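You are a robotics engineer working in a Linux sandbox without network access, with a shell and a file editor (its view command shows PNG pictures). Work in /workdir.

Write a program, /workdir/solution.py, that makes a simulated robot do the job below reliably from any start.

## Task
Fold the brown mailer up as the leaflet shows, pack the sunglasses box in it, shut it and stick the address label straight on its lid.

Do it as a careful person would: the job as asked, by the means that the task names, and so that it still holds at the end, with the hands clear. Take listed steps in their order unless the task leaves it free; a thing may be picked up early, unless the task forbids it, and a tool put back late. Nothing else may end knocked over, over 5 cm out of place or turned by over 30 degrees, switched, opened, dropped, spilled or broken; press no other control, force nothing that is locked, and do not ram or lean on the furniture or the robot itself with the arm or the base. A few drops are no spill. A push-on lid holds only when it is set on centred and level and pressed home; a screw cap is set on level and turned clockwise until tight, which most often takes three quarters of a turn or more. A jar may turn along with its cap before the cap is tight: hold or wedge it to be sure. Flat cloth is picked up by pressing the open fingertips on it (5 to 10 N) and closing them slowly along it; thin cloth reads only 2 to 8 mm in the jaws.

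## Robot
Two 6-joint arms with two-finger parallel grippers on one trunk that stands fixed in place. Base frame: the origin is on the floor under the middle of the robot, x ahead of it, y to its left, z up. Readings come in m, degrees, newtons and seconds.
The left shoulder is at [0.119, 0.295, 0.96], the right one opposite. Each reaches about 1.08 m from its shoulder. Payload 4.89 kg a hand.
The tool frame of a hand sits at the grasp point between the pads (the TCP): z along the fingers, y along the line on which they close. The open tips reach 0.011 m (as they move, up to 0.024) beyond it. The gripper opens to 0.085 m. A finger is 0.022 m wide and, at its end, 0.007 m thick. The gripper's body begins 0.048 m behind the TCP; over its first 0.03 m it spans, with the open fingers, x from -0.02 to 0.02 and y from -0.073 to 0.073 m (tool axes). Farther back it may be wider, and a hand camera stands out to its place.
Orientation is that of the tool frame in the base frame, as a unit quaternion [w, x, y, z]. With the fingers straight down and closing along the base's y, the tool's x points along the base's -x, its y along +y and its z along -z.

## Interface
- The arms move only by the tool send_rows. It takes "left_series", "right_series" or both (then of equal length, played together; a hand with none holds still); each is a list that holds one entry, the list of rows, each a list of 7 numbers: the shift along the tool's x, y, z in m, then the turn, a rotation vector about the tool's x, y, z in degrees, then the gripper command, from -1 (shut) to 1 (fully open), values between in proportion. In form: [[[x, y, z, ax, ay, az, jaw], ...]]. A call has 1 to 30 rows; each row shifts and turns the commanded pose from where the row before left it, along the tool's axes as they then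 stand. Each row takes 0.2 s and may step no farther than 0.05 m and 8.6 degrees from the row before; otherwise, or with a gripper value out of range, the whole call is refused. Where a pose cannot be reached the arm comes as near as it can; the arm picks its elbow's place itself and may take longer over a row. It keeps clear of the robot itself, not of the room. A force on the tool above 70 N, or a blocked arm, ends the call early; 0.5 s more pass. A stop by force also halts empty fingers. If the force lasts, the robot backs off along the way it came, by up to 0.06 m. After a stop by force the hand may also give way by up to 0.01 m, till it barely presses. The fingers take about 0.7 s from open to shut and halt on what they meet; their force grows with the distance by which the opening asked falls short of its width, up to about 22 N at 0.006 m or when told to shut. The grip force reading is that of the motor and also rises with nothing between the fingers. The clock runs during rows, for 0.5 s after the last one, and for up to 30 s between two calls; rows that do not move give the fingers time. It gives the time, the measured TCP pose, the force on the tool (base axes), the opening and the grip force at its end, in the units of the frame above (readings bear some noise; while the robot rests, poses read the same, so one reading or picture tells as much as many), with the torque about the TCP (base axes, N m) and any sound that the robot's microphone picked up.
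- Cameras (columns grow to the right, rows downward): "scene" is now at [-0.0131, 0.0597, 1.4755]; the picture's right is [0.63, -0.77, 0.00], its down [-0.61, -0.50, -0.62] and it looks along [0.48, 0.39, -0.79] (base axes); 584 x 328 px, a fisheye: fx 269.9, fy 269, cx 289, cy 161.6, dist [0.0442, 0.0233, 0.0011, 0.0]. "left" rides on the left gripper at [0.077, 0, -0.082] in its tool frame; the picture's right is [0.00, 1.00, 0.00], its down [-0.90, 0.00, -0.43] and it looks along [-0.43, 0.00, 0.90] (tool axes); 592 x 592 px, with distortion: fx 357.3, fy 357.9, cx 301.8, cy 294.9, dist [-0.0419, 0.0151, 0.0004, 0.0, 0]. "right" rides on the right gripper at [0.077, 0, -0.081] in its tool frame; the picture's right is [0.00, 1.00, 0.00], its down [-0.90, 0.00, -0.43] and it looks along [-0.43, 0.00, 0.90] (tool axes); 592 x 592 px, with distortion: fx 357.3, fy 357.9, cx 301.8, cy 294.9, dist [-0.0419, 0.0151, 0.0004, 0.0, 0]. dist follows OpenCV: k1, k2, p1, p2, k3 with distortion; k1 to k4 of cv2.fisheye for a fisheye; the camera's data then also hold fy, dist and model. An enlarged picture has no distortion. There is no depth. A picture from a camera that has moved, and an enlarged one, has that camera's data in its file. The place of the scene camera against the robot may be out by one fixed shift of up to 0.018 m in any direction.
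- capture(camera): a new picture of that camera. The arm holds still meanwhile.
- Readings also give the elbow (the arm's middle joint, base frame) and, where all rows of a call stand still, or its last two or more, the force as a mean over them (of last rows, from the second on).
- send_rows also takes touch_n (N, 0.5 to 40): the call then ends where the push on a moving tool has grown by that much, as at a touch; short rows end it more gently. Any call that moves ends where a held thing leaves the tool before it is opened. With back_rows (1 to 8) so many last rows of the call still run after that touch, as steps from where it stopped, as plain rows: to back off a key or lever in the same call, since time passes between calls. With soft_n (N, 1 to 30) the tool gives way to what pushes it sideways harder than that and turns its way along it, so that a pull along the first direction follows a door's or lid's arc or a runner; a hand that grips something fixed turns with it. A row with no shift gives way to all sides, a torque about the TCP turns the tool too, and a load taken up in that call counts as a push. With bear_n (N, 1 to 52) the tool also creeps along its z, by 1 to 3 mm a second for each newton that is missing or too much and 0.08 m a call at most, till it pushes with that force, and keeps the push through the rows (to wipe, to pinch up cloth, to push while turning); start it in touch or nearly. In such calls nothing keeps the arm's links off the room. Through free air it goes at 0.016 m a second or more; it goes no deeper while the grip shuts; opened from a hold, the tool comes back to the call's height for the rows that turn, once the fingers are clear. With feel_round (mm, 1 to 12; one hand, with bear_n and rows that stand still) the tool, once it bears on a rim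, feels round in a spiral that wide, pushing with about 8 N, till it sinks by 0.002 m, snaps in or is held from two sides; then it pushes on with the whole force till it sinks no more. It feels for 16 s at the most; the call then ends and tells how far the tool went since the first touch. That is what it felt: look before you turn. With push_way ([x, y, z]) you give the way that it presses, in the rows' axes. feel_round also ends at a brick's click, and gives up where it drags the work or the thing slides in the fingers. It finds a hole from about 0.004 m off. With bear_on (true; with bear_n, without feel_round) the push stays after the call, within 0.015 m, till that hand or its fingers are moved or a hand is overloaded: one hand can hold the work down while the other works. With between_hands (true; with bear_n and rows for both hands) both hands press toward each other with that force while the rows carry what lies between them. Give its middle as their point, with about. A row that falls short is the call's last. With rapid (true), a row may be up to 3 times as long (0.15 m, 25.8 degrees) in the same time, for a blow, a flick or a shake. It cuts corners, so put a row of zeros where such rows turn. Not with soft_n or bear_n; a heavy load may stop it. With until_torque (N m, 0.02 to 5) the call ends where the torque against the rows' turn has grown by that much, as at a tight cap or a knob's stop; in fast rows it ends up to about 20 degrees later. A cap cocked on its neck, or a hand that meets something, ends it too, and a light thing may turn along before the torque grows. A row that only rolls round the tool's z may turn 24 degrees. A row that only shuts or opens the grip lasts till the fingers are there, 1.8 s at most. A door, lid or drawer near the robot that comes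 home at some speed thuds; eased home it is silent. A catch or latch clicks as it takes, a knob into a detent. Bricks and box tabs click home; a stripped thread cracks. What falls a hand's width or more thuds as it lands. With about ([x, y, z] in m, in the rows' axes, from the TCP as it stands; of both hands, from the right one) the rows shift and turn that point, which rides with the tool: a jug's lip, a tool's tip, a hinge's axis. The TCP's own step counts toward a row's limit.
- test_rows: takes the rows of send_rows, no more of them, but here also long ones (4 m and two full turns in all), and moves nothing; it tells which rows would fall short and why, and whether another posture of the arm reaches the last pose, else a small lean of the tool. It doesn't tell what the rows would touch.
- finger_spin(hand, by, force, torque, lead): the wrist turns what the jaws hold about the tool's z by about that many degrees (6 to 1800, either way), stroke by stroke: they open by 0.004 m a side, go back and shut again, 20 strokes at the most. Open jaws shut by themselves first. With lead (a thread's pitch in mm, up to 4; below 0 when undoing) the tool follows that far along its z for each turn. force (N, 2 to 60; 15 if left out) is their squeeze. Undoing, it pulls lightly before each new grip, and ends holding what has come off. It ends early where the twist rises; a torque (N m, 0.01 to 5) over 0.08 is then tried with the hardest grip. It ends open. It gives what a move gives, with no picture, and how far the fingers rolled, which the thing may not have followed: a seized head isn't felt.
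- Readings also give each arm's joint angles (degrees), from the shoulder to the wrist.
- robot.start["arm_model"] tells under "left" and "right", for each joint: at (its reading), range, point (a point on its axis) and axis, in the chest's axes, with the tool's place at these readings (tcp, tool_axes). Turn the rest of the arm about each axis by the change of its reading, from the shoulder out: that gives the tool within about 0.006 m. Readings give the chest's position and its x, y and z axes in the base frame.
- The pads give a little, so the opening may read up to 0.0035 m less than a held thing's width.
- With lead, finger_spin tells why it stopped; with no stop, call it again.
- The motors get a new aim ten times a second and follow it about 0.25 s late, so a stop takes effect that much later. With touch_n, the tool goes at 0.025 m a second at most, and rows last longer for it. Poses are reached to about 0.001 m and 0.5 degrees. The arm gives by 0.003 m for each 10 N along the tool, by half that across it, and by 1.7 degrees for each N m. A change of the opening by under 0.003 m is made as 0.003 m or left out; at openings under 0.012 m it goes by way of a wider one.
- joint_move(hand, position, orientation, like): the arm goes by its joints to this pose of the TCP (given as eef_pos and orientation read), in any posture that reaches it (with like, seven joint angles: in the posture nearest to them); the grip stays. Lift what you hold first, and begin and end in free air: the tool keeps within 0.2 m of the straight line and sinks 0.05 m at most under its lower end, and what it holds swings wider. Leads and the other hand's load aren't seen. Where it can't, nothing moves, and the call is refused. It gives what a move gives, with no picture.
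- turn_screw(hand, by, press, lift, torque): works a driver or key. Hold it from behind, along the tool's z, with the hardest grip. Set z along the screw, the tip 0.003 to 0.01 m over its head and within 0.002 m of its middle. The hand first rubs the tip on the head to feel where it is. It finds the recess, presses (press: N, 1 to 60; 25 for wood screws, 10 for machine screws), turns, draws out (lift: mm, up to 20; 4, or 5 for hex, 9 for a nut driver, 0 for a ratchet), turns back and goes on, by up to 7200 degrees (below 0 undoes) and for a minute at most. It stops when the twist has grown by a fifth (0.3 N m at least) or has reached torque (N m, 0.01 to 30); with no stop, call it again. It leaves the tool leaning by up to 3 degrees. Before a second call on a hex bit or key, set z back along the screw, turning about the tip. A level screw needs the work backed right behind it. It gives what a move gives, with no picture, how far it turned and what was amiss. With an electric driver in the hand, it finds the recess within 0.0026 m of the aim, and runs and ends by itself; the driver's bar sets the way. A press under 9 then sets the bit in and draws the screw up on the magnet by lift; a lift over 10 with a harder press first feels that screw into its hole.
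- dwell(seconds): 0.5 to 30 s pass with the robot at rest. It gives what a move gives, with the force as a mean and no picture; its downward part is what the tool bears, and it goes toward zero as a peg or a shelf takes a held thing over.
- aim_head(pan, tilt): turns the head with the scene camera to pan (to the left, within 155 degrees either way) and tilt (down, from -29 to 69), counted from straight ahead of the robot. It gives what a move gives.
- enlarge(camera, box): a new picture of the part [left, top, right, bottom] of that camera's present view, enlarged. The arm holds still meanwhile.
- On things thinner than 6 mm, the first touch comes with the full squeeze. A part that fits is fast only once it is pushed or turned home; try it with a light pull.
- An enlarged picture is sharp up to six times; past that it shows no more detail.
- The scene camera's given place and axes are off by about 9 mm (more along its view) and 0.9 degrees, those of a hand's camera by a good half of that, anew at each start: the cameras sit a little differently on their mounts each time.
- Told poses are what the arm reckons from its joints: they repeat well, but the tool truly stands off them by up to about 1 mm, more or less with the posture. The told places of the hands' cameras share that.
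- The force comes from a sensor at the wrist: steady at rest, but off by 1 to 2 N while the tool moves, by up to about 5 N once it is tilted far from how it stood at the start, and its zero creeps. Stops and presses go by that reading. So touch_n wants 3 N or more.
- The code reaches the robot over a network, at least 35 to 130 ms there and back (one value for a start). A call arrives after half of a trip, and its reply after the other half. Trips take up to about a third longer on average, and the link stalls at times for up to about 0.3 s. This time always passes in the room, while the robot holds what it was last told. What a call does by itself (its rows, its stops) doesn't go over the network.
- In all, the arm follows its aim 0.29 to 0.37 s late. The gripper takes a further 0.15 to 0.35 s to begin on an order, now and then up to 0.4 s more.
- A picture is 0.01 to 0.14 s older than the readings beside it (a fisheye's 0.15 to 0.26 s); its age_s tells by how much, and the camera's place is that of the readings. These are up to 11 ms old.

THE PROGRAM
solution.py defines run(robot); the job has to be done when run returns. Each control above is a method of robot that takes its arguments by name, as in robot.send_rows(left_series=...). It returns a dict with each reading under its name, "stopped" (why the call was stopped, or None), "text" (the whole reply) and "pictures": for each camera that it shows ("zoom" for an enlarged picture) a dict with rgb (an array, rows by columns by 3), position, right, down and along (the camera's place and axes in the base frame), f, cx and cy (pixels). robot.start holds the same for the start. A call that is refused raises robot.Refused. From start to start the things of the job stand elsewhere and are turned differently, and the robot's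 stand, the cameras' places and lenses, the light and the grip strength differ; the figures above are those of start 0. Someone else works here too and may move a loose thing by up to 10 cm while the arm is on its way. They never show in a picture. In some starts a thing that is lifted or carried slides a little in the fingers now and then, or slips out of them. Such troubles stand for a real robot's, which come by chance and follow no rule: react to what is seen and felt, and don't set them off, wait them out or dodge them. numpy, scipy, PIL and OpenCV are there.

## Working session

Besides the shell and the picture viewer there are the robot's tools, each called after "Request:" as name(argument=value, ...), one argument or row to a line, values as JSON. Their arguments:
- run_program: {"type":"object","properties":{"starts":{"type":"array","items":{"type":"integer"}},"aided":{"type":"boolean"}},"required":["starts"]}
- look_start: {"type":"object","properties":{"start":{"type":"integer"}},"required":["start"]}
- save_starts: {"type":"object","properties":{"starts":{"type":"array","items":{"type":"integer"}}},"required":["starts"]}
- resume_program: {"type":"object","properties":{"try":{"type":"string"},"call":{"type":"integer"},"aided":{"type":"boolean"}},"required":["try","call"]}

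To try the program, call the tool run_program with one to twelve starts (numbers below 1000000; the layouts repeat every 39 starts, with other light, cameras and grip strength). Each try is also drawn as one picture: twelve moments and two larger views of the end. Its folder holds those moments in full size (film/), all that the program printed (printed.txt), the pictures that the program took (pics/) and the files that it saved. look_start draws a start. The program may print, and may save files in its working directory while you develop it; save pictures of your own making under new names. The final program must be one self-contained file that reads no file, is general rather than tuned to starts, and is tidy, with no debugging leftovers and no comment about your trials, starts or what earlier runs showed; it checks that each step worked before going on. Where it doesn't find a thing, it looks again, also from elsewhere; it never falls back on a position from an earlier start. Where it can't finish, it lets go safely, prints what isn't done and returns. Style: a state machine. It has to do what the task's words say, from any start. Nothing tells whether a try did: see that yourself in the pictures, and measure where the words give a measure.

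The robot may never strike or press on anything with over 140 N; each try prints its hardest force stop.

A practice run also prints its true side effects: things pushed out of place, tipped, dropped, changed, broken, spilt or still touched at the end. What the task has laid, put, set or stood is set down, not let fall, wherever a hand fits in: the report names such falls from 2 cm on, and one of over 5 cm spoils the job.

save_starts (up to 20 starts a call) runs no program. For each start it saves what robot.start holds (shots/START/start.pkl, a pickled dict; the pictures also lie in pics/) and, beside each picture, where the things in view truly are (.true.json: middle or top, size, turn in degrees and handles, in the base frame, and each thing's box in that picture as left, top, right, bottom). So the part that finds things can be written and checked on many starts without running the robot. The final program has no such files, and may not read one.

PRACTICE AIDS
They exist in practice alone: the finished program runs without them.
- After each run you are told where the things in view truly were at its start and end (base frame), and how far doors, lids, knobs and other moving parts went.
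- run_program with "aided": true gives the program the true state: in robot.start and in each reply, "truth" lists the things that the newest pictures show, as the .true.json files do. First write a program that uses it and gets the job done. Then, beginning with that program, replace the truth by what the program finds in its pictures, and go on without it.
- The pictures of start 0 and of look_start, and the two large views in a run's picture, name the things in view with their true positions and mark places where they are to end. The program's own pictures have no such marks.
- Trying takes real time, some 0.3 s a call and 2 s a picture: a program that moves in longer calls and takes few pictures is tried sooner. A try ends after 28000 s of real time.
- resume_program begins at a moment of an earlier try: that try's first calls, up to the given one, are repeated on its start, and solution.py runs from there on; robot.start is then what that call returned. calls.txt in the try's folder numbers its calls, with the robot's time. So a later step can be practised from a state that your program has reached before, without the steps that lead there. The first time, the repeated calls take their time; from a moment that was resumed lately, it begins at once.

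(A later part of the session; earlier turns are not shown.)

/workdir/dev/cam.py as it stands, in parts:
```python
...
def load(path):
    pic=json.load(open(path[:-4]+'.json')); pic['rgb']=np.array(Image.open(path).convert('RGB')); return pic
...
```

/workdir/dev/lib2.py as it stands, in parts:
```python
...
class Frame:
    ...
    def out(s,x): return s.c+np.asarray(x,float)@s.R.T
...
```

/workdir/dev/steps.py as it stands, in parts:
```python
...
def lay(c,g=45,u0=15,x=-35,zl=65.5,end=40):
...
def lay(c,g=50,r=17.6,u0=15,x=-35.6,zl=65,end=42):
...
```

View /tmp/m.png

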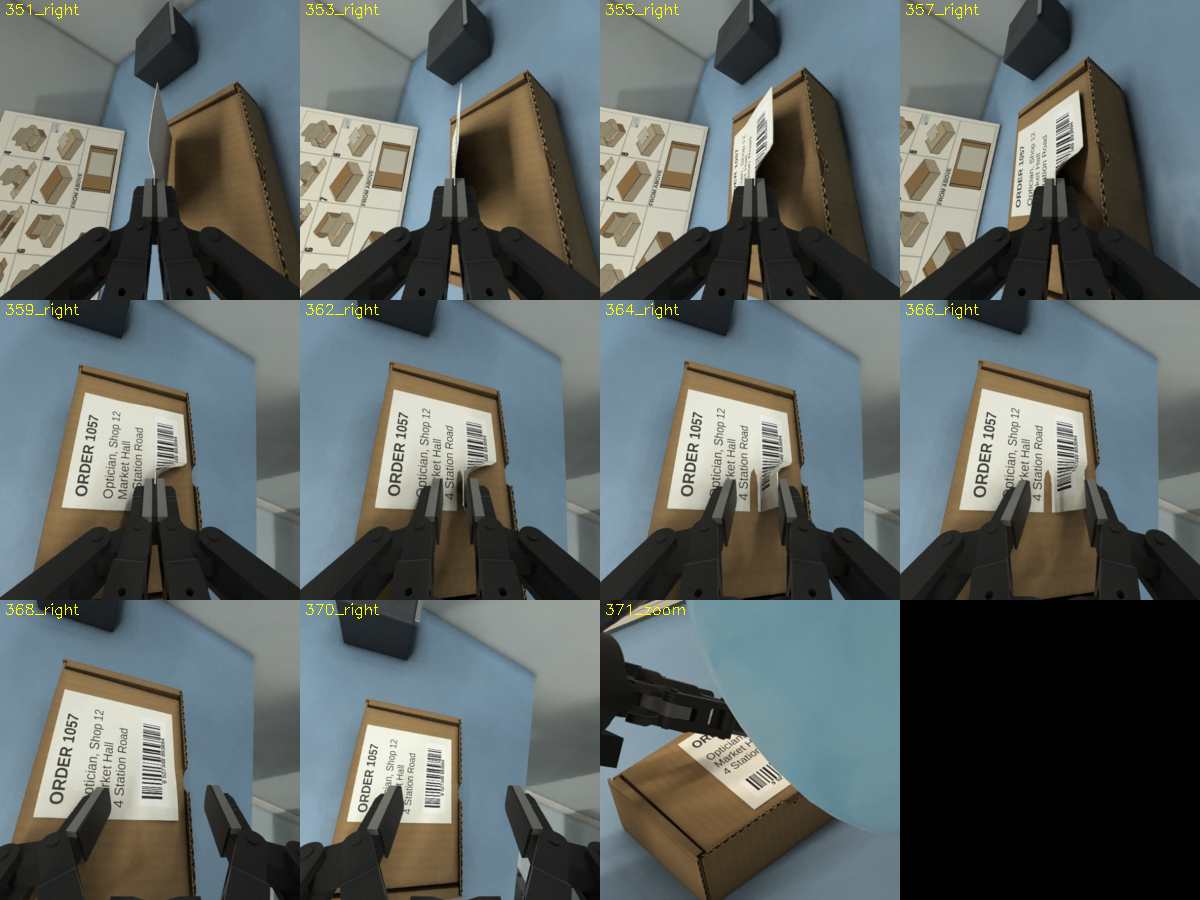

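```bash
cd /workdir
cat dev/dry.py dev/card.py dev/cam.py; cat dev/tbl.py; python - <<'E'
import pickle
tb=pickle.load(open('/workdir/dev/tb.pkl','rb')); print({k:(v[0],v[1]) for k,v in list(tb.items())[:3]})
s=pickle.load(open('/workdir/shots/2/start.pkl','rb')); print(s.keys()); print({k:v for k,v in s['pictures']['scene'].items() if k!='rgb'}); print({k:v for k,v in s['pictures']['left'].items() if k!='rgb'})
E
```

```text
"""offline dry run: python dev/dry.py '<body>' [layouts]  -> worst reach / clearances per call"""
import sys,os,re,pickle,numpy as np
sys.path.insert(0,'/workdir/dev'); from kin import Arm; import card
from scipy.spatial.transform import Rotation as Rot
from scipy.spatial.distance import cdist
os.chdir('/tmp')
tb=pickle.load(open('/workdir/dev/tb.pkl','rb'))
def tipz(g): return -32.6+np.sqrt(57.2**2-(g/2-5.5)**2)
def box(x,y,b,n=3):
    return np.array([(i,j,-k) for i in np.linspace(*x,n) for j in np.linspace(*y,n) for k in np.linspace(*b,n)])
FIX=np.vstack([box((-58,-30),(-20,20),(83,125)),box((65,100),(-14,14),(83,120)),box((20,65),(-12,12),(100,120)),box((-21,21),(-44,44),(48,100),4)]+[[(38*np.cos(a),38*np.sin(a),-b) for a in np.arange(0,6.28,.5) for b in (100,120,140)]])
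def grip(g):
    t=tipz(g); P=[FIX]; k=g/85
    for b,y,x in ((-t,g/2+7,11),(-t+7,g/2+13.5,11),(-t+37,g/2+20,11),(25+10*k,30+48*k,15),(45,48+30*k,18),(65,66+12*k,18),(80+15*k,55+23*k,21)):
        P.append([(i*x,j*y,-b) for i in(-1,0,1) for j in(-1,1)])
    P.append([(i*11,j*g/2,t-d) for i in(-1,1) for j in(-1,1) for d in(0,18,37)])
    return np.vstack(P)
def seg(a,b,r,n=6): return np.c_[np.linspace(a,b,n),np.full(n,r)]
def body(h,p,R,g):
    p=p*1000; z=R[:,2]; W=p-242*z; sg=1 if h=='left' else -1; S0=np.array([60,420*sg,960.]); D=W-S0
    a=np.arctan2(D[1],D[0])+sg*np.arcsin(min(1,133/np.hypot(*D[:2]))); rad=np.array([np.cos(a),np.sin(a),0]); lat=-sg*np.array([-np.sin(a),np.cos(a),0])
    d=np.cross(lat,z)*sg; sw=np.linalg.norm(d); d=-d/sw; W1=W+99.7*d; x,y=(W1-S0)@rad,(W1-S0)[2]; L=np.hypot(x,y)
    Lc=np.clip(L,40,816.9); el=180-np.degrees(np.arccos((425**2+392**2-Lc**2)/2/425/392)); sh=np.arctan2(y,x)+np.arccos((425**2+Lc**2-392**2)/2/425/Lc)
    E=S0+425*(rad*np.cos(sh)+np.array([0,0,np.sin(sh)]))+6*lat; F=W1-127*lat
    roll=np.degrees(np.arctan2(np.cross(d,R[:,0])@z,d@R[:,0])); G=p+grip(g)@R.T
    C=np.vstack([seg(S0+138*lat,E+131*lat,60,10),seg(E+150*lat,E-10*lat,60,4),seg(E,F,42,12),seg(F-20*lat,W1,42),seg(W1+20*d,W,42),seg(W-20*z,W+100*z,42),seg(S0-[0,0,100],S0+[0,0,10],62,3)])
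    return np.vstack([np.c_[G,np.zeros(len(G))],C]),len(G),dict(reach=817-L,elbow=164-el,shoulder=95+90-np.degrees(sh),roll=175-abs(roll),wrist=np.degrees(np.arcsin(min(sw,1))))
def dbox(X,lo,hi):
    d=np.maximum(np.array(lo)-X[:,:3],X[:,:3]-np.array(hi)); return (np.linalg.norm(np.maximum(d,0),axis=1)+np.minimum(d.max(1),0)-X[:,3]).min()
class Dry:
    class Refused(Exception): pass
    def __init__(s,n):
        s.start=dict(pickle.load(open(f'/workdir/shots/{n}/start.pkl','rb'))); o,y=tb[n]; a=np.radians(y)
        s.TR=Rot.from_euler('z',a).as_matrix(); s.To=np.array([o[0]*1000,o[1]*1000,740]); s.arm={h:Arm(h) for h in('left','right')}
        s.q={h:np.array(s.start[h+'_joint angles'])[[0,1,3,4,5,6]] for h in s.arm}; s.g={h:85. for h in s.arm}
        s.pose={h:s.arm[h].fk(s.q[h])[:2] for h in s.arm}; s.n=0; s.score=(99,''); s.m=[277,-132,0]; s.yaw=y; s.out=[]; s.t=0; s.lid=False
        s.B={h:body(h,*s.pose[h],85) for h in s.arm}; s.start=s.reply()
    def reply(s,stopped=None):
        c=(s.To+s.TR@s.m)/1000; r=dict(stopped=stopped,text='',time=s.t,truth=[dict(name='brown mailer',centre=c,yaw=s.yaw)])
        r['pictures']={'scene':dict(position=np.array([0,0,1.5]),right=[0,-1,0],down=[-1,0,0],along=[0,0,-1],dist=[0,0],cx=0,cy=0,f=100,rgb=np.zeros((300,500,3)))}
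        for h,(p,R) in s.pose.items():
            x,y,z,w=Rot.from_matrix(R).as_quat(); r.update({h+'_eef_pos':p,h+'_orientation':[w,x,y,z],h+'_gripper_width':s.g[h]/1000,h+'_ft_force':[0,0,0],h+'_ft_torque':[0,0,0]})
        return r
    held=None
    def place(s,G):
        if isinstance(G,str):
            p,R=s.pose[G]; s.held=(G,R.T@(s.To+s.TR@s.m-p*1000),R.T@Rot.from_euler('z',s.yaw,degrees=True).as_matrix()); return
        s.m=list((G.c-s.To)@s.TR); s.yaw=G.yaw; s.held=None
    A=None; skip=()
    def set(s,skip='',**A):
        s.A={**(s.A or {}),**A}; P=[(n,card.points(n,s.A)) for n in card.PAN if n not in skip.split() and not(n=='base' or n[1:] in('ow','wt','iw') and not s.A.get(n[0]+'ow'))]
        s.cp=np.vstack([p for n,p in P]); s.cn=sum([[n]*len(p) for n,p in P],[])
    def capture(s,**k): s.n+=1; return s.reply()
    enlarge=dwell=aim_head=capture
    def send_rows(s,**kw):
        s.n+=1; worst={}; stop=None
        def note(k,v,lim):
            s.score=min(s.score,(v-lim,k))
            if v<lim: worst[k]=min(v,worst.get(k,1e9))
        hs=[h for h in s.arm if h+'_series' in kw]
        for i in range(len(kw[hs[0]+'_series'][0])):
            s.t+=.2
            for h in hs:
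                r=kw[h+'_series'][0][i]; p,R=s.pose[h]; assert np.linalg.norm(r[:3])<=.05 and np.linalg.norm(r[3:6])<=8.6,(s.n,r)
                p,R=p+R@r[:3],R@Rot.from_rotvec(r[3:6],degrees=True).as_matrix(); s.g[h]=(r[6]+1)*42.5; s.pose[h]=p,R
                s.B[h]=X,k,J=body(h,p,R,s.g[h])
                for nm,lim in(('reach',8),('elbow',3),('shoulder',4),('roll',5),('wrist',15)): note(nm,J[nm],lim)
                Y=s.B['left' if h=='right' else 'right'][0]
                note('arms',(cdist(X[:,:3],Y[:,:3])-X[:,3:]-Y[:,3]).min(),35)
                note('slab',dbox(np.vstack([X[:k],X[k+14:-3]]),(-200,-520,0),(170,520,800)),40)
                note('self',(cdist(X[:k,:3],X[k:k+26,:3])-X[k:k+26,3]).min(),25)
                T=np.c_[(X[:,:3]-s.To)@s.TR,X[:,3]]
                for nm,lo,hi,lim in (('table',(-500,-162,-40),(730,420,0),-1),('board',(-500,-135,0),(30,200,12),5),('parts',(-400,-100,0),(10,200,55),10),('temples',(-200,120,0),(10,190,145),15),('label',(480,10,0),(720,260,78),10),('teal',(520,-155,0),(730,110,36),4),('wall',(728,-2000,-700),(900,900,2000),20)): note(nm,dbox(T,lo,hi),lim)
                T2=T.copy(); T2[:,1]-=.33*np.clip(T[:,2],0,215); note('leaflet',dbox(T2,(130,290,0),(480,330,215)),15)
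                if s.held and s.held[0]==h:
                    s.m=list((p*1000+R@s.held[1]-s.To)@s.TR); Q=R@s.held[2]; s.yaw=np.degrees(np.arctan2(Q[1,0],Q[0,0]))
                    if s.A is not None:
                        Pw=np.vstack([card.poly(n,s.A) for n in card.PAN])@Q.T+s.To+s.TR@s.m; Tc=np.c_[(Pw-s.To)@s.TR,np.zeros(len(Pw))]
                        for nm,lo,hi in (('board',(-500,-135,0),(30,200,12)),('label',(480,10,0),(720,260,78)),('teal',(500,-155,0),(730,110,36)),('leaflet',(130,290,0),(480,330,215))): note('card-'+nm,dbox(Tc,lo,hi),10)
                        note('card-other',(cdist(Pw,Y[:,:3])-Y[:,3]).min(),30)
                if s.A is not None:
                    c=s.To+s.TR@s.m; Mr=Rot.from_euler('z',s.yaw,degrees=True).as_matrix(); Pw=s.cp@Mr.T+c
                    for part,(dd,j) in card.clear((Pw-p*1000)@R,s.g[h]).items(): note(part+'/'+s.cn[j],dd,2 if part in('pad','back') else 7)
                    D=cdist(Pw[::3],X[k:,:3])-X[k:,3]; note('arm/card',D.min(),15)
                if 'touch_n' in kw and T[:k,2].min()<3.5: stop='touch'
            if stop: break
        s.t+=.6
        if worst:
            f=sys._getframe(1)
            while f.f_code.co_name in('send','path','fly','air','to','still','pin','draw','park'): f=f.f_back
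            s.out.append(('%s:%d'%(f.f_code.co_name,f.f_lineno-s.line0)+hs[0][0],worst))
        return s.reply(stop)
if __name__=='__main__':
    lib=''.join(open('/workdir/dev/'+f).read() for f in('lib2.py','tbl.py')); src=lib+open('/workdir/dev/steps.py').read(); Dry.line0=lib.count('\n')
    res={}
    for n in map(int,sys.argv[2:] or (2,31,8,4,22,35,11,17)):
        g={}; exec(src,g); g['d']=d=Dry(n); g['c']=g['Ctx'](d); g['c'].L.park(); g['c'].R.park(); d.out=[]; g['c'].T=g['Frame'](d.To,d.yaw); exec(sys.argv[1],g)
        for k,w in d.out:
            for a,v in w.items(): e=res.setdefault(k,{}).setdefault(a,{}); e[n]=min(v,e.get(n,1e9))
    print('calls',d.n,'time %.0f'%d.t)
    for k,w in res.items(): print(k,'; '.join('%s %.0f(%s)'%(a,min(e.values()),','.join(map(str,sorted(e,key=e.get)[:3]))+'+'*(len(e)>3)) for a,e in w.items()))
import numpy as np, cv2
from scipy.spatial.transform import Rotation as Rot
def mir(P): return P+[(-u,v) for u,v in P[::-1]]
def mirv(P): return P+[(u,-v) for u,v in P[::-1]]
PAN={'base':(None,None,None,mir([(98.3,-59),(98.3,59)])),
 'fw':('base',(0,-59),(-1,0),mir([(0,-111),(8,-114),(11,-122),(95,-122),(95,-59)])),
 'bw':('base',(0,59),(1,0),mir([(95,59),(95,121.7)])),
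 'lid':('bw',(0,121.7),(1,0),mir([(87.3,121.7),(87.3,236.6)])),
 'tuck':('lid',(0,236.6),(1,0),mir([(83,236.6),(83,276),(77,290),(63,296)]))}
for k,s in(('l',-1),('r',1)):
    m=lambda P:[(s*u,v) for u,v in P]
    for n,f in(('f',-1),('b',1)): PAN[k+n+'e']=(n+'w',(s*95,0),(0,-s),m([(u,f*v) for u,v in[(95,62.5),(150,62.5),(150,105),(123,119.5),(95,119.5)]]))
    PAN[k+'ow']=('base',(s*98.3,0),(0,-s),m(mirv([(98.3,60.5),(161.3,60.5)])))
    PAN[k+'wt']=(k+'ow',(s*161.3,0),(0,-s),m(mirv([(161.3,56),(168.3,56)])))
    PAN[k+'iw']=(k+'wt',(s*168.3,0),(0,-s),m(mirv([(168.3,55),(230.5,53.5)])))
    PAN[k+'wing']=('lid',(s*87.3,0),(0,-s),m([(87.3,125),(90,125),(115,135),(130,153),(142,175),(142,215),(90,232),(87.3,232)]))
def pose(n,A):
    par,p,ax,_=PAN[n]
    if par is None: return np.eye(3),np.zeros(3)
    R,t=pose(par,A); p=np.array([*p,1.5]); r=Rot.from_rotvec(np.array([*ax,0.])*A.get(n,0),degrees=True).as_matrix()
    return R@r,t+R@(p-r@p)
def poly(n,A):
    R,t=pose(n,A); P=np.array(PAN[n][3],float); return np.c_[P,np.full(len(P),1.5)]@R.T+t
def _pts(P):
    P=np.array(P,np.float32); E=np.vstack([np.linspace(a,b,int(np.hypot(*(b-a))/5)+2) for a,b in zip(P,np.roll(P,-1,0))])
    G=[(x,y) for x in np.arange(P[:,0].min(),P[:,0].max(),9) for y in np.arange(P[:,1].min(),P[:,1].max(),9) if cv2.pointPolygonTest(P,(float(x),float(y)),False)>0]
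    Q=np.vstack([E,np.reshape(G,(-1,2))]); return np.c_[Q,np.full(len(Q),1.5)]
PTS={n:_pts(v[3]) for n,v in PAN.items()}
def points(n,A): R,t=pose(n,A); return PTS[n]@R.T+t
def parts(g):
    t=-32.6+np.sqrt(57.2**2-(g/2-5.5)**2); k=g/85; h=g/2
    B=[('pad',(-11,h,-t),(11,h+7,-t+37.5)),('back',(-7.3,h+7,-t+6),(7.3,h+13.5,-t+38)),('body',(-21,-44,62),(21,44,100)),('body',(-20,-20,48),(20,20,70)),
       ('block',(-58,-20,83),(-30,20,125)),('cam',(65,-14,83),(100,14,120)),('cam',(20,-12,100),(65,12,120))]
    b0=-t+37.5; bs=np.linspace(b0,80+15*k,9)
    for a,b in zip(bs,bs[1:]):
        m=(a+b)/2; y=np.interp(m,(b0,25+10*k,45,65,80+15*k),(h+20,30+48*k,48+30*k,66+12*k,55+23*k)); yi=np.interp(m,(b0,50),(h,5)); x=np.interp(m,(15,35,70),(15,18,20))
        B.append(('link',(-x,yi,a),(x,y,b)))
    return B
def clear(Q,g):
    """Q: points in tool frame -> {part: (distance, index)}"""
    X=np.c_[Q[:,0],abs(Q[:,1]),-Q[:,2]]; out={}
    def note(n,d):
        D=np.linalg.norm(np.maximum(d,0),axis=1)+np.minimum(d.max(1),0); i=D.argmin(); out[n]=min(out.get(n,(1e9,0)),(D[i]-1.5,i))
    for n,lo,hi in parts(g): note(n,np.maximum(np.array(lo)-X,X-np.array(hi)))
    note('wrist',np.c_[np.hypot(X[:,0],X[:,1])-np.where(X[:,2]>140,42,38),np.maximum(95-X[:,2],X[:,2]-290)])
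    return out
import numpy as np, cv2, json, pickle
from PIL import Image
def project(pic, P):
    P=np.asarray(P,float); d=P-np.array(pic['position'])
    x=d@np.array(pic['right']); y=d@np.array(pic['down']); z=d@np.array(pic['along'])
    f=pic['f']; fy=pic.get('fy',f); m=pic.get('model'); k=pic.get('dist')
    if m=='fisheye':
        r=np.hypot(x,y)+1e-12; th=np.arctan2(r,z); t2=th*th
        td=th*(1+k[0]*t2+k[1]*t2**2+k[2]*t2**3+k[3]*t2**4); a=x/r*td; b=y/r*td
        bad=th>1.45
    else:
        bad=z<1e-3; z=np.maximum(z,1e-3); a=x/z; b=y/z
        if k is not None:
            r2=a*a+b*b; bad=bad|(r2>2.2); s=1+k[0]*r2+k[1]*r2**2+k[4]*r2**3
            a,b=a*s+2*k[2]*a*b+k[3]*(r2+2*a*a), b*s+k[2]*(r2+2*b*b)+2*k[3]*a*b
    uv=np.stack([pic['cx']+f*a, pic['cy']+fy*b],-1)
    uv[bad]=-1e4
    return uv
def load(path):
    pic=json.load(open(path[:-4]+'.json')); pic['rgb']=np.array(Image.open(path).convert('RGB')); return pic
def rect(pic, c, ex, ey, w, h, res):
    # picture of plane: columns along ex, rows along -ey
    us=(np.arange(int(w/res))+.5)*res-w/2; vs=h/2-(np.arange(int(h/res))+.5)*res
    U,V=np.meshgrid(us,vs)
    P=np.array(c)+U[...,None]*np.array(ex)+V[...,None]*np.array(ey)
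    uv=project(pic,P).astype(np.float32)
    return cv2.remap(pic['rgb'],uv[...,0],uv[...,1],cv2.INTER_LINEAR)
TB=[([0.529, -0.215], [613, 93], -90.0), ([0.677, -0.15], [663, 143], -90.0), ([0.706, -0.21], [663, 143], -90.0), ([0.616, 0.289], [474, 535], -45.0), ([0.728, 0.382], [403, 605], -45.0), ([0.644, 0.346], [474, 535], -45.0), ([0.731, 0.36], [509, 570], -45.0)]
{0: (array([0.438, 0.57 ]), -45.0), 1: (array([0.403, 0.605]), -45.0), 2: (array([0.613, 0.093]), -90.0)}
dict_keys(['stopped', 'text', 'time', 'left_eef_pos', 'left_orientation', 'left_ft_force', 'left_ft_torque', 'left_gripper_width', 'left_finger_force', 'left_joint angles', 'left_elbow', 'right_eef_pos', 'right_orientation', 'right_ft_force', 'right_ft_torque', 'right_gripper_width', 'right_finger_force', 'right_joint angles', 'right_elbow', 'chest position', 'chest axes', 'head pan, tilt', 'pictures', 'arm_model'])
{'position': array([ 0.0021, -0.0464,  1.4822]), 'right': array([-0.4656, -0.885 ,  0.    ]), 'down': array([-0.6563,  0.3453, -0.6709]), 'along': array([ 0.5938, -0.3124, -0.7415]), 'f': 269.9, 'cx': 289.0, 'cy': 161.6, 'fy': 269.0, 'dist': array([0.0442, 0.0233, 0.0011, 0.    ]), 'model': 'fisheye', 'age_s': 0.214}
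{'position': array([ 0.4812, -0.0488,  1.1373]), 'right': array([-0.0015,  1.    , -0.0011]), 'down': array([0.9025, 0.0019, 0.4307]), 'along': array([ 4.307e-01, -3.000e-04, -9.025e-01]), 'f': 357.3, 'cx': 301.8, 'cy': 294.9, 'fy': 357.9, 'dist': array([-0.0419,  0.0151,  0.0004,  0.    ,  0.    ]), 'model': 'radial', 'age_s': 0.137}
```

```bash
cd /workdir; python - <<'E'
import json,glob,collections,cv2,numpy as np,pickle
S=collections.defaultdict(set)
for f in glob.glob('shots/*/pics/*.true.json'):
    d=json.load(open(f))
    for t in (d if isinstance(d,list) else d.get('things',d)):
        if t['name'] in('brown mailer','sunglasses box','label feeder','address label','mailer leaflet','brown mailer lid'): S[t['name']].add((tuple(t.get('size',())),t.get('centre',[0,0,0])[2]))
print(dict(S))
ims=[cv2.imread(f'shots/{s}/pics/000_scene.png') for s in (4,8,11,17,22,31)]
print([i.shape for i in ims])
print({(k,round(v['f']),v['rgb'].shape) for s in range(39) for k,v in pickle.load(open(f'shots/{s}/start.pkl','rb'))['pictures'].items()})
ims=[cv2.resize(i,(584,328)) for i in ims]
cv2.imwrite('/tmp/m.png',np.vstack([np.hstack(ims[i:i+2]) for i in (0,2,4)]))
E
```

```text
{'brown mailer': {((0.196, 0.118, 0.003), 0.741)}, 'sunglasses box': {((0.155, 0.054, 0.036), 0.758)}, 'address label': {((0.1, 0.1, 0.0), 0.815)}, 'brown mailer lid': {((), 0.741)}}
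[(328, 584, 3), (328, 584, 3), (328, 584, 3), (328, 584, 3), (328, 584, 3), (328, 584, 3)]
{('right', 357, (592, 592, 3)), ('left', 357, (592, 592, 3)), ('scene', 270, (328, 584, 3))}
```

View /tmp/m.png

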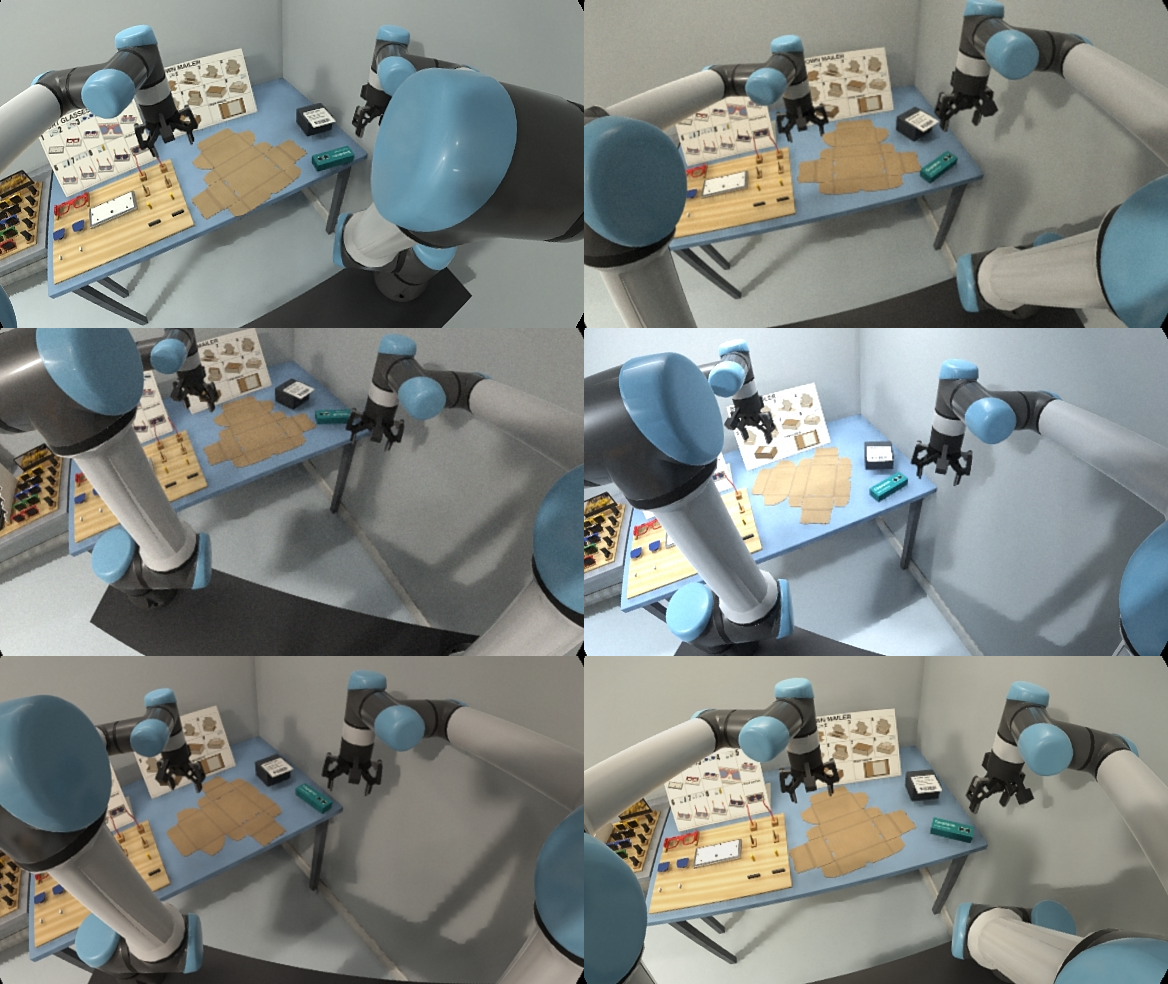

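```bash
cd /workdir; for r in 024 029 030 031 032 033; do echo == $r; sed -n '/^def run/,$p' runs/${r}_start2/solution.py | cut -c1-330; done; cut -c1-120 runs/024_start2/log.txt; sed -n '/^def back2/,/^def hook/p' runs/024_start2/solution.py | grep -n "def " ; cut -c1-150 runs/030_start2/log.txt | sed -E 's/ (lfe|lbe|liw|lwt|low)=[0-9]+//g'
```

```text
== 024
def run(robot):
    c=Ctx(robot)
    c.T=Frame((613,93),-90); back2(c); log('BACK2',c.n); front(c); log('FRONT',c.n)
== 029
def run(robot):
    c=Ctx(robot)
    c.T=Frame((613,93),-90); s=-1
    roll(c,s); c.zoom((-90,0,30),20); log('ROLL',c.n); home(c,s); c.zoom((-90,0,30),20); c.Fa.park(); c.N.draw(); c.zoom()
== 030
def run(robot):
    c=Ctx(robot)
    c.T=Frame((613,93),-90); s=1
    grab(c,s); carry(c,station(c,s),way=s,via=(30*s,0)); c.zoom(); log('CARRIED',c.n); side(c,s)
== 031
def run(robot):
    c=Ctx(robot)
    c.T=Frame((613,93),-90); s=1
    grab(c,s); hold(c,s); tuck(c,s); c.zoom((0,40,190),30); log('TUCK',c.n); wing(c,s,(150,160,168)); c.Fa.park(); letgo(c); c.zoom(); log('WING',c.n)
    s=-1; grab(c,s); carry(c,station(c,s),way=-1); hold(c,s); wing(c,s,(165,)); c.Fa.park(); letgo(c); c.zoom((0,40,120),40)
== 032
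def run(robot):
    c=Ctx(robot)
    c.T=Frame((613,93),-90); s=1; c.N.gap=0; c.grip=np.array([-48,-59,29.]),sat(s,0,14,0)
    c.Fa.fly(((s*200,30,150),)); c.Fa.park(); c.N.air(c.N.tip()+UP*.5)
    carry(c,station3(c),way=-1); letgo(c); c.zoom(); s=-1; grab(c,s); hold(c,s); c.fix(); wing(c,s,(160,)); c.Fa.park(); letgo(c); c.N.park(); c.zoom(); log('WINGS',c.n)
    fetch(c,Frame((608,-525),-19)); c.N.park(); r=c.zoom(c.M.into(c.T.out((530,-80,20)))); B=thing(r,'sunglasses box'); log(c.T.into(B.c),B.yaw)
    pack(c,B); log([t for t in c.last['truth'] if t['name']=='sunglasses box']); log('PACKED',c.n)
    brace(c); c.fix(); close(c); c.Fa.draw(); c.Fa.park(); c.zoom((0,0,50),30); log('SHUT',c.n); peek(c,Frame((771,-518),-73))
== 033
def run(robot):
    c=Ctx(robot)
    c.T=Frame((613,93),-90)
    r=c.zoom(c.M.into(c.T.out((530,-80,20)))); B=thing(r,'sunglasses box')
    pack(c,B,(49,46,43)); log([t for t in c.last['truth'] if t['name']=='sunglasses box']); log('PACKED',c.n)
    brace(c); c.fix(); close(c); c.Fa.draw(); c.Fa.park(); c.zoom((0,0,50),30); log('SHUT',c.n); peel(c,Frame((771,-518),-73))
8 slid r [31.  31.9 41.7] [0.1 1.5 1.7] g0 bw=133 lid=1
9 zoom bw=133 lid=1
10 over r [31.  20.2 30.5] [ 2.5  9.9 35.2] g0 bw=148 lbe=-22 lid=1 rbe=-22
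  moved [ 1. -2.] -1.0
11 zoom bw=148 lbe=-23 lid=1 rbe=-23
15 over r [30.2 16.3 21.7] [-1.9  4.9 14.8] g0 bw=158 lbe=-60 lid=1 rbe=-60
16 zoom bw=159 lbe=-63 lid=1 rbe=-63
20 over r [30.1 15.9 21. ] [-1.4  5.3 13.1] g0 bw=159 lbe=-63 lid=1 rbe=-63
21 zoom bw=160 lbe=-66 lid=1 rbe=-66
  moved [-0. -2.] -1.0
28 zoom lbe=-42 lid=2 tuck=1
BACK2 28
33 under l [ -44.4 -121.1  -29.7] [-2.3 -0.5 -0.1] g0 bw=96 fw=-1 lid=1 rbe=-42
34 over l [-44.2 -18.1  28.7] [-3.8 -9.2 17.7] g0 bw=96 fw=146 lfe=-24 lid=1 rbe=-42 rfe=-24
  moved [-1.1  3. ] -1.0
35 zoom bw=96 fw=146 lfe=-26 lid=1 rbe=-42 rfe=-26
38 rest l [-45.  -79.7  45.7] [-1.9  0.7 -0.4] g0 bw=96 fw=89 lfe=-20 lid=1 rbe=-42 rfe=-20
39 over l [-44.5 -18.2  26.1] [-1.8 -9.  14. ] g0 bw=96 fw=151 lbe=-42 lfe=-45 lid=1 rbe=-42 rfe=-45
42 rest l [-45.2 -79.7  45.8] [-2.4  0.1 -0.6] g0 bw=96 fw=93 lfe=-33 lid=1 rbe=-42 rfe=-33
43 over l [-44.8 -17.5  24. ] [-2.9 -6.5  9.4] g0 bw=96 fw=155 lbe=-42 lfe=-58 lid=1 rbe=-42 rfe=-58
46 rest l [-45.2 -80.3  45.5] [-2.   0.1 -0.8] g0 bw=96 fw=93 lfe=-34 lid=1 rbe=-42 rfe=-34
  moved [1. 1.] -1.0
52 zoom bw=96 fw=93 lfe=-34 lid=1 rbe=-42 rfe=-34 tuck=1
FRONT 52
1:def back2(c,top=166,n=3,wait=8):
11:def front(c,top=166,n=3,wait=8):
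23:def station(c,s):
25:def carry(c,G,wall=90):
32:def ear(c,s,f,wall=88,top=155,n=1):
41:def hold(c,s): c.N.pin(-s*50,-5,attitude(270,35,90+90*s))
42:def lift(c,s,top=95):
47:def crease(c,s,rest=47):
53:def roll(c,s):
61:def run(robot):
3 held r [-48.3 -58.5  26.8] [-0.  -0.7 -0.7] g3 bw=88 fw=91 llidwing=10 rfe=-34 tuck=1
  moved [0. 0.] 0.35747303605268144
6 zoom bw=88 fw=90 llidwing=10 rfe=-34 tuck=1
CARRIED 6
7 hold r [-48.4 -59.2  27. ] [ 2.   4.5 14.5] g3 bw=88 fw=90 llidwing=10 rfe=-34 tuck=1
  moved [0. 0.] -1.0
9 at ear l [ 98.6 101.2  34.4] [ 2.4 -1.5 -1.1] g0 bw=88 fw=90 rbe=-39
11 ear l [59.1 32.9 33.9] [ 0.6 -2.1 -0.4] g0 bw=89 fw=90 rbe=158 rfe=-34
12 free l [177.6  28.5 112.8] [ 1.1 -1.3 -0.9] g0 bw=89 fw=90 rbe=91
13 at ear l [ 100.5 -102.2   33.1] [ 1.4 -1.  -0.6] g0 bw=89 fw=90 rbe=91 rfe=-34
15 ear l [ 60.7 -31.1  33.6] [ 1.2 -0.2 -0.8] g0 bw=89 fw=90 rbe=91 rfe=158
16 free l [177.4 -28.5 112.5] [-0.2 -1.1 -1. ] g0 bw=89 fw=90 llidwing=10 rfe=90
17 zoom bw=89 fw=90 llidwing=10 rfe=90
EARS 17
19 lifted l [108.4 -14.8 115.4] [ 2.3 -1.4 -1. ] g0 fw=90 rbe=91 rfe=90 riw=6 row=84 rwt=7
20 broken l [ 57.6 -14.9  77.6] [ 2.8 -0.4  1.2] g0 fw=90 rbe=91 rfe=90 riw=11 row=90 rwt=71
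21 free l [199.7 -14.6 115.2] [ 0.9 -1.4 -0.6] g0 bw=89 fw=90 llidwing=10 riw=2 row=48 rwt=36
22 start l [189.5 -11.8  35.3] [ 2.5 -2.  -0.8] g56 fw=90 rbe=91 rfe=90 riw=2 row=48 rwt=36
23 over l [101.  -11.9  48.7] [ 0.5 -1.   2. ] g56 fw=90 rbe=91 rfe=90 riw=11 row=90 rwt=99
24 down l [101.1 -11.9  23.3] [ 0.2 -0.4 -0.8] g14 fw=90 rbe=90 rfe=90 riw=100 row=90 rwt=80
  ! 25 ['heard: click, click']
25 pinched l [ 95.  -11.9  23.7] [-1.1 -0.9 -0.5] g10 fw=90 rbe=90 rfe=90 riw=100 row=90 rwt=80
30 home l [92.6 -4.7 66.8] [ 0.9 -0.1 17.7] g0 fw=90 rbe=90 rfe=90 riw=95 row=90 rwt=84
36 zoom bw=89 fw=90 llidwing=10 rfe=90 rwt=84 tuck=1
SIDE 36
```

```bash
cd /workdir; cat > dev/layouts.py <<'E'
import json,pickle,numpy as np
tb=pickle.load(open('/workdir/dev/tb.pkl','rb'))
tb.setdefault(3,(np.array([.663,.143]),-90.)); tb.setdefault(18,(np.array([.663,.093]),-90.))
def truth(s):
    D={}
    for cam in ('scene','left','right'):
        d=json.load(open(f'/workdir/shots/{s}/pics/000_{cam}.true.json'))
        for t in (d if isinstance(d,list) else d.get('things',d)): D.setdefault(t['name'],t)
    return D
def layout(s):
    D=truth(s); o,y=tb[s]; a=np.radians(y); R=np.array([[np.cos(a),-np.sin(a)],[np.sin(a),np.cos(a)]]); out={}
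    for k,n in(('M','brown mailer'),('B','sunglasses box'),('L','address label')):
        t=D[n]; out[k]=np.r_[(np.array(t['centre'][:2])-o)*1000@R,(t['yaw']-y+180)%360-180]
    out['bases']=[(np.array([60,k*420])-o*1000)@R for k in(1,-1)]; out['fam']='A' if y==-45 else 'B'
    return out
def rect(p,x0,x1,y0,y1):
    a=np.radians(p[2]); R=np.array([[np.cos(a),-np.sin(a)],[np.sin(a),np.cos(a)]]); return np.array([(x0,y0),(x1,y0),(x1,y1),(x0,y1)])@R.T+p[:2]
if __name__=='__main__':
    np.set_printoptions(precision=0,suppress=True,linewidth=200)
    for s in sorted(range(39),key=lambda s:layout(s)['fam']):
        l=layout(s); b=rect(l['B'],-77.5,77.5,-27,27); f=rect(l['L'],-57,57,-20,86)
        print(s,l['fam'],'M',l['M'],'B',l['B'],b[b[:,0].argmin()],'nmin %.0f'%b[:,1].min(),'F',f[f[:,0].argmin()],'nmin %.0f'%f[:,1].min(),l['bases'][0])
E
python dev/layouts.py
```

```text
0 A M [221. -18. -52.] B [598. -47. -67.] [542.  13.] nmin -129 F [594.  80.] nmin 72 [-161. -373.]
1 A M [344.  -6.  58.] B [611. -30. -45.] [537.   6.] nmin -104 F [516. 200.] nmin 115 [-112. -373.]
5 A M [274.  18. -22.] B [629.  32.  19.] [547.  32.] nmin -19 F [497. 183.] nmin 128 [-211. -374.]
6 A M [275.  -6. -19.] B [ 622.  -49. -164.] [540. -44.] nmin -96 F [514. 125.] nmin 39 [-112. -373.]
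7 A M [274. -12. -16.] B [655. -39. -57.] [591.  11.] nmin -119 F [565. 180.] nmin 75 [-211. -374.]
9 A M [254. -13. -47.] B [589.  -8. 154.] [508.   2.] nmin -66 F [535. 167.] nmin 134 [-211. -374.]
11 A M [305.   8.   0.] B [626. -36. 157.] [544. -31.] nmin -91 F [465. 197.] nmin 99 [-211. -424.]
12 A M [379.  83.  82.] B [605. -17. -48.] [533.  23.] nmin -93 F [550. 103.] nmin 103 [-112. -373.]
13 A M [351.  -3.  39.] B [ 642.  -49. -152.] [561. -62.] nmin -110 F [542. 231.] nmin 126 [-112. -373.]
14 A M [307.  -4.  15.] B [695. -37. -98.] [ 658. -110.] nmin -118 F [494. 154.] nmin 111 [-211. -374.]
16 A M [332. -18.   6.] B [633. -36.  41.] [557. -67.] nmin -107 F [476. 204.] nmin 171 [-161. -373.]
17 A M [342.  96.  63.] B [559. -83.  11.] [477. -72.] nmin -125 F [532.  63.] nmin 15 [-111. -424.]
20 A M [310. -46.  14.] B [622. -45. -48.] [550.  -6.] nmin -121 F [534. 139.] nmin 79 [-162. -424.]
21 A M [327. -22. -18.] B [617. -47. -46.] [544. -10.] nmin -122 F [541. 201.] nmin 141 [-161. -373.]
22 A M [387.  72. 100.] B [656. -71. -82.] [619.   2.] nmin -151 F [550. 103.] nmin 103 [-112. -373.]
24 A M [308. -51.  -4.] B [ 636.  -81. -165.] [555. -75.] nmin -127 F [577. 171.] nmin 70 [-161. -373.]
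26 A M [281. -39. -18.] B [637. -42.  76.] [ 592. -110.] nmin -123 F [537. 174.] nmin 140 [-211. -374.]
27 A M [373. -47.  19.] B [643. -96. -15.] [ 562. -102.] nmin -142 F [437. 224.] nmin 135 [-112. -373.]
32 A M [281.  -6.  -8.] B [626. -74.  30.] [546. -89.] nmin -136 F [546. 202.] nmin 101 [-111. -424.]
33 A M [274. -70.   2.] B [643.  33. -89.] [615. 110.] nmin -45 F [471.  84.] nmin 76 [-211. -374.]
34 A M [322. -42.  28.] B [ 626.  -22. -140.] [549. -51.] nmin -92 F [497. 128.] nmin 79 [-112. -373.]
35 A M [274. -74.  -6.] B [630. -50.  86.] [ 598. -126.] nmin -129 F [497. 216.] nmin 115 [-211. -374.]
36 A M [338.  72.  82.] B [619. -42. 116.] [561.  15.] nmin -124 F [503. 231.] nmin 128 [-112. -373.]
37 A M [326. -25.  10.] B [ 598.  -51. -101.] [ 557. -122.] nmin -132 F [487. 190.] nmin 84 [-211. -374.]
38 A M [326.   9.  26.] B [624. -18.  57.] [559. -69.] nmin -98 F [509. 167.] nmin 146 [-161. -373.]
2 B M [308. -84.   4.] B [618.  -5.  71.] [567. -69.] nmin -87 F [531. 224.] nmin 122 [-327. -553.]
3 B M [378.  28. 114.] B [658. -59. -87.] [627.  17.] nmin -138 F [542.  47.] nmin 43 [-277. -603.]
4 B M [293. -34.  12.] B [ 587. -126.  171.] [ 506. -141.] nmin -165 F [581.  38.] nmin 24 [-377. -603.]
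8 B M [293.  14. -10.] B [576. -88.  23.] [494. -93.] nmin -143 F [504. 177.] nmin 81 [-277. -603.]
10 B M [323. -20.  12.] B [597.  -7.  76.] [552. -76.] nmin -89 F [493. 190.] nmin 103 [-327. -553.]
15 B M [279.  54.  36.] B [615. -40.  73.] [ 567. -106.] nmin -122 F [538. 190.] nmin 104 [-377. -603.]
18 B M [340. -40.  28.] B [ 624.  -36. -168.] [543. -26.] nmin -79 F [517. 112.] nmin 104 [-327. -603.]
19 B M [353.  43.  61.] B [588. -18. -18.] [506. -20.] nmin -68 F [549. 197.] nmin 92 [-277. -603.]
23 B M [292.  33.  28.] B [626. -65. 145.] [547. -43.] nmin -132 F [538. 182.] nmin 164 [-277. -603.]
25 B M [291. -13.  10.] B [ 585.  -60. -156.] [503. -67.] nmin -116 F [543. 150.] nmin 116 [-327. -603.]
28 B M [358. -16.  31.] B [626. -27. -42.] [550.   5.] nmin -99 F [597. 201.] nmin 95 [-327. -553.]
29 B M [326.  83.  61.] B [603. -13. -49.] [532.  28.] nmin -89 F [569. 144.] nmin 138 [-327. -603.]
30 B M [322. -26.  10.] B [619. -31. 126.] [552.  16.] nmin -110 F [566. 131.] nmin 94 [-327. -603.]
31 B M [276.   5.  10.] B [625. -72. -35.] [546. -50.] nmin -139 F [548. 126.] nmin 112 [-277. -553.]
```

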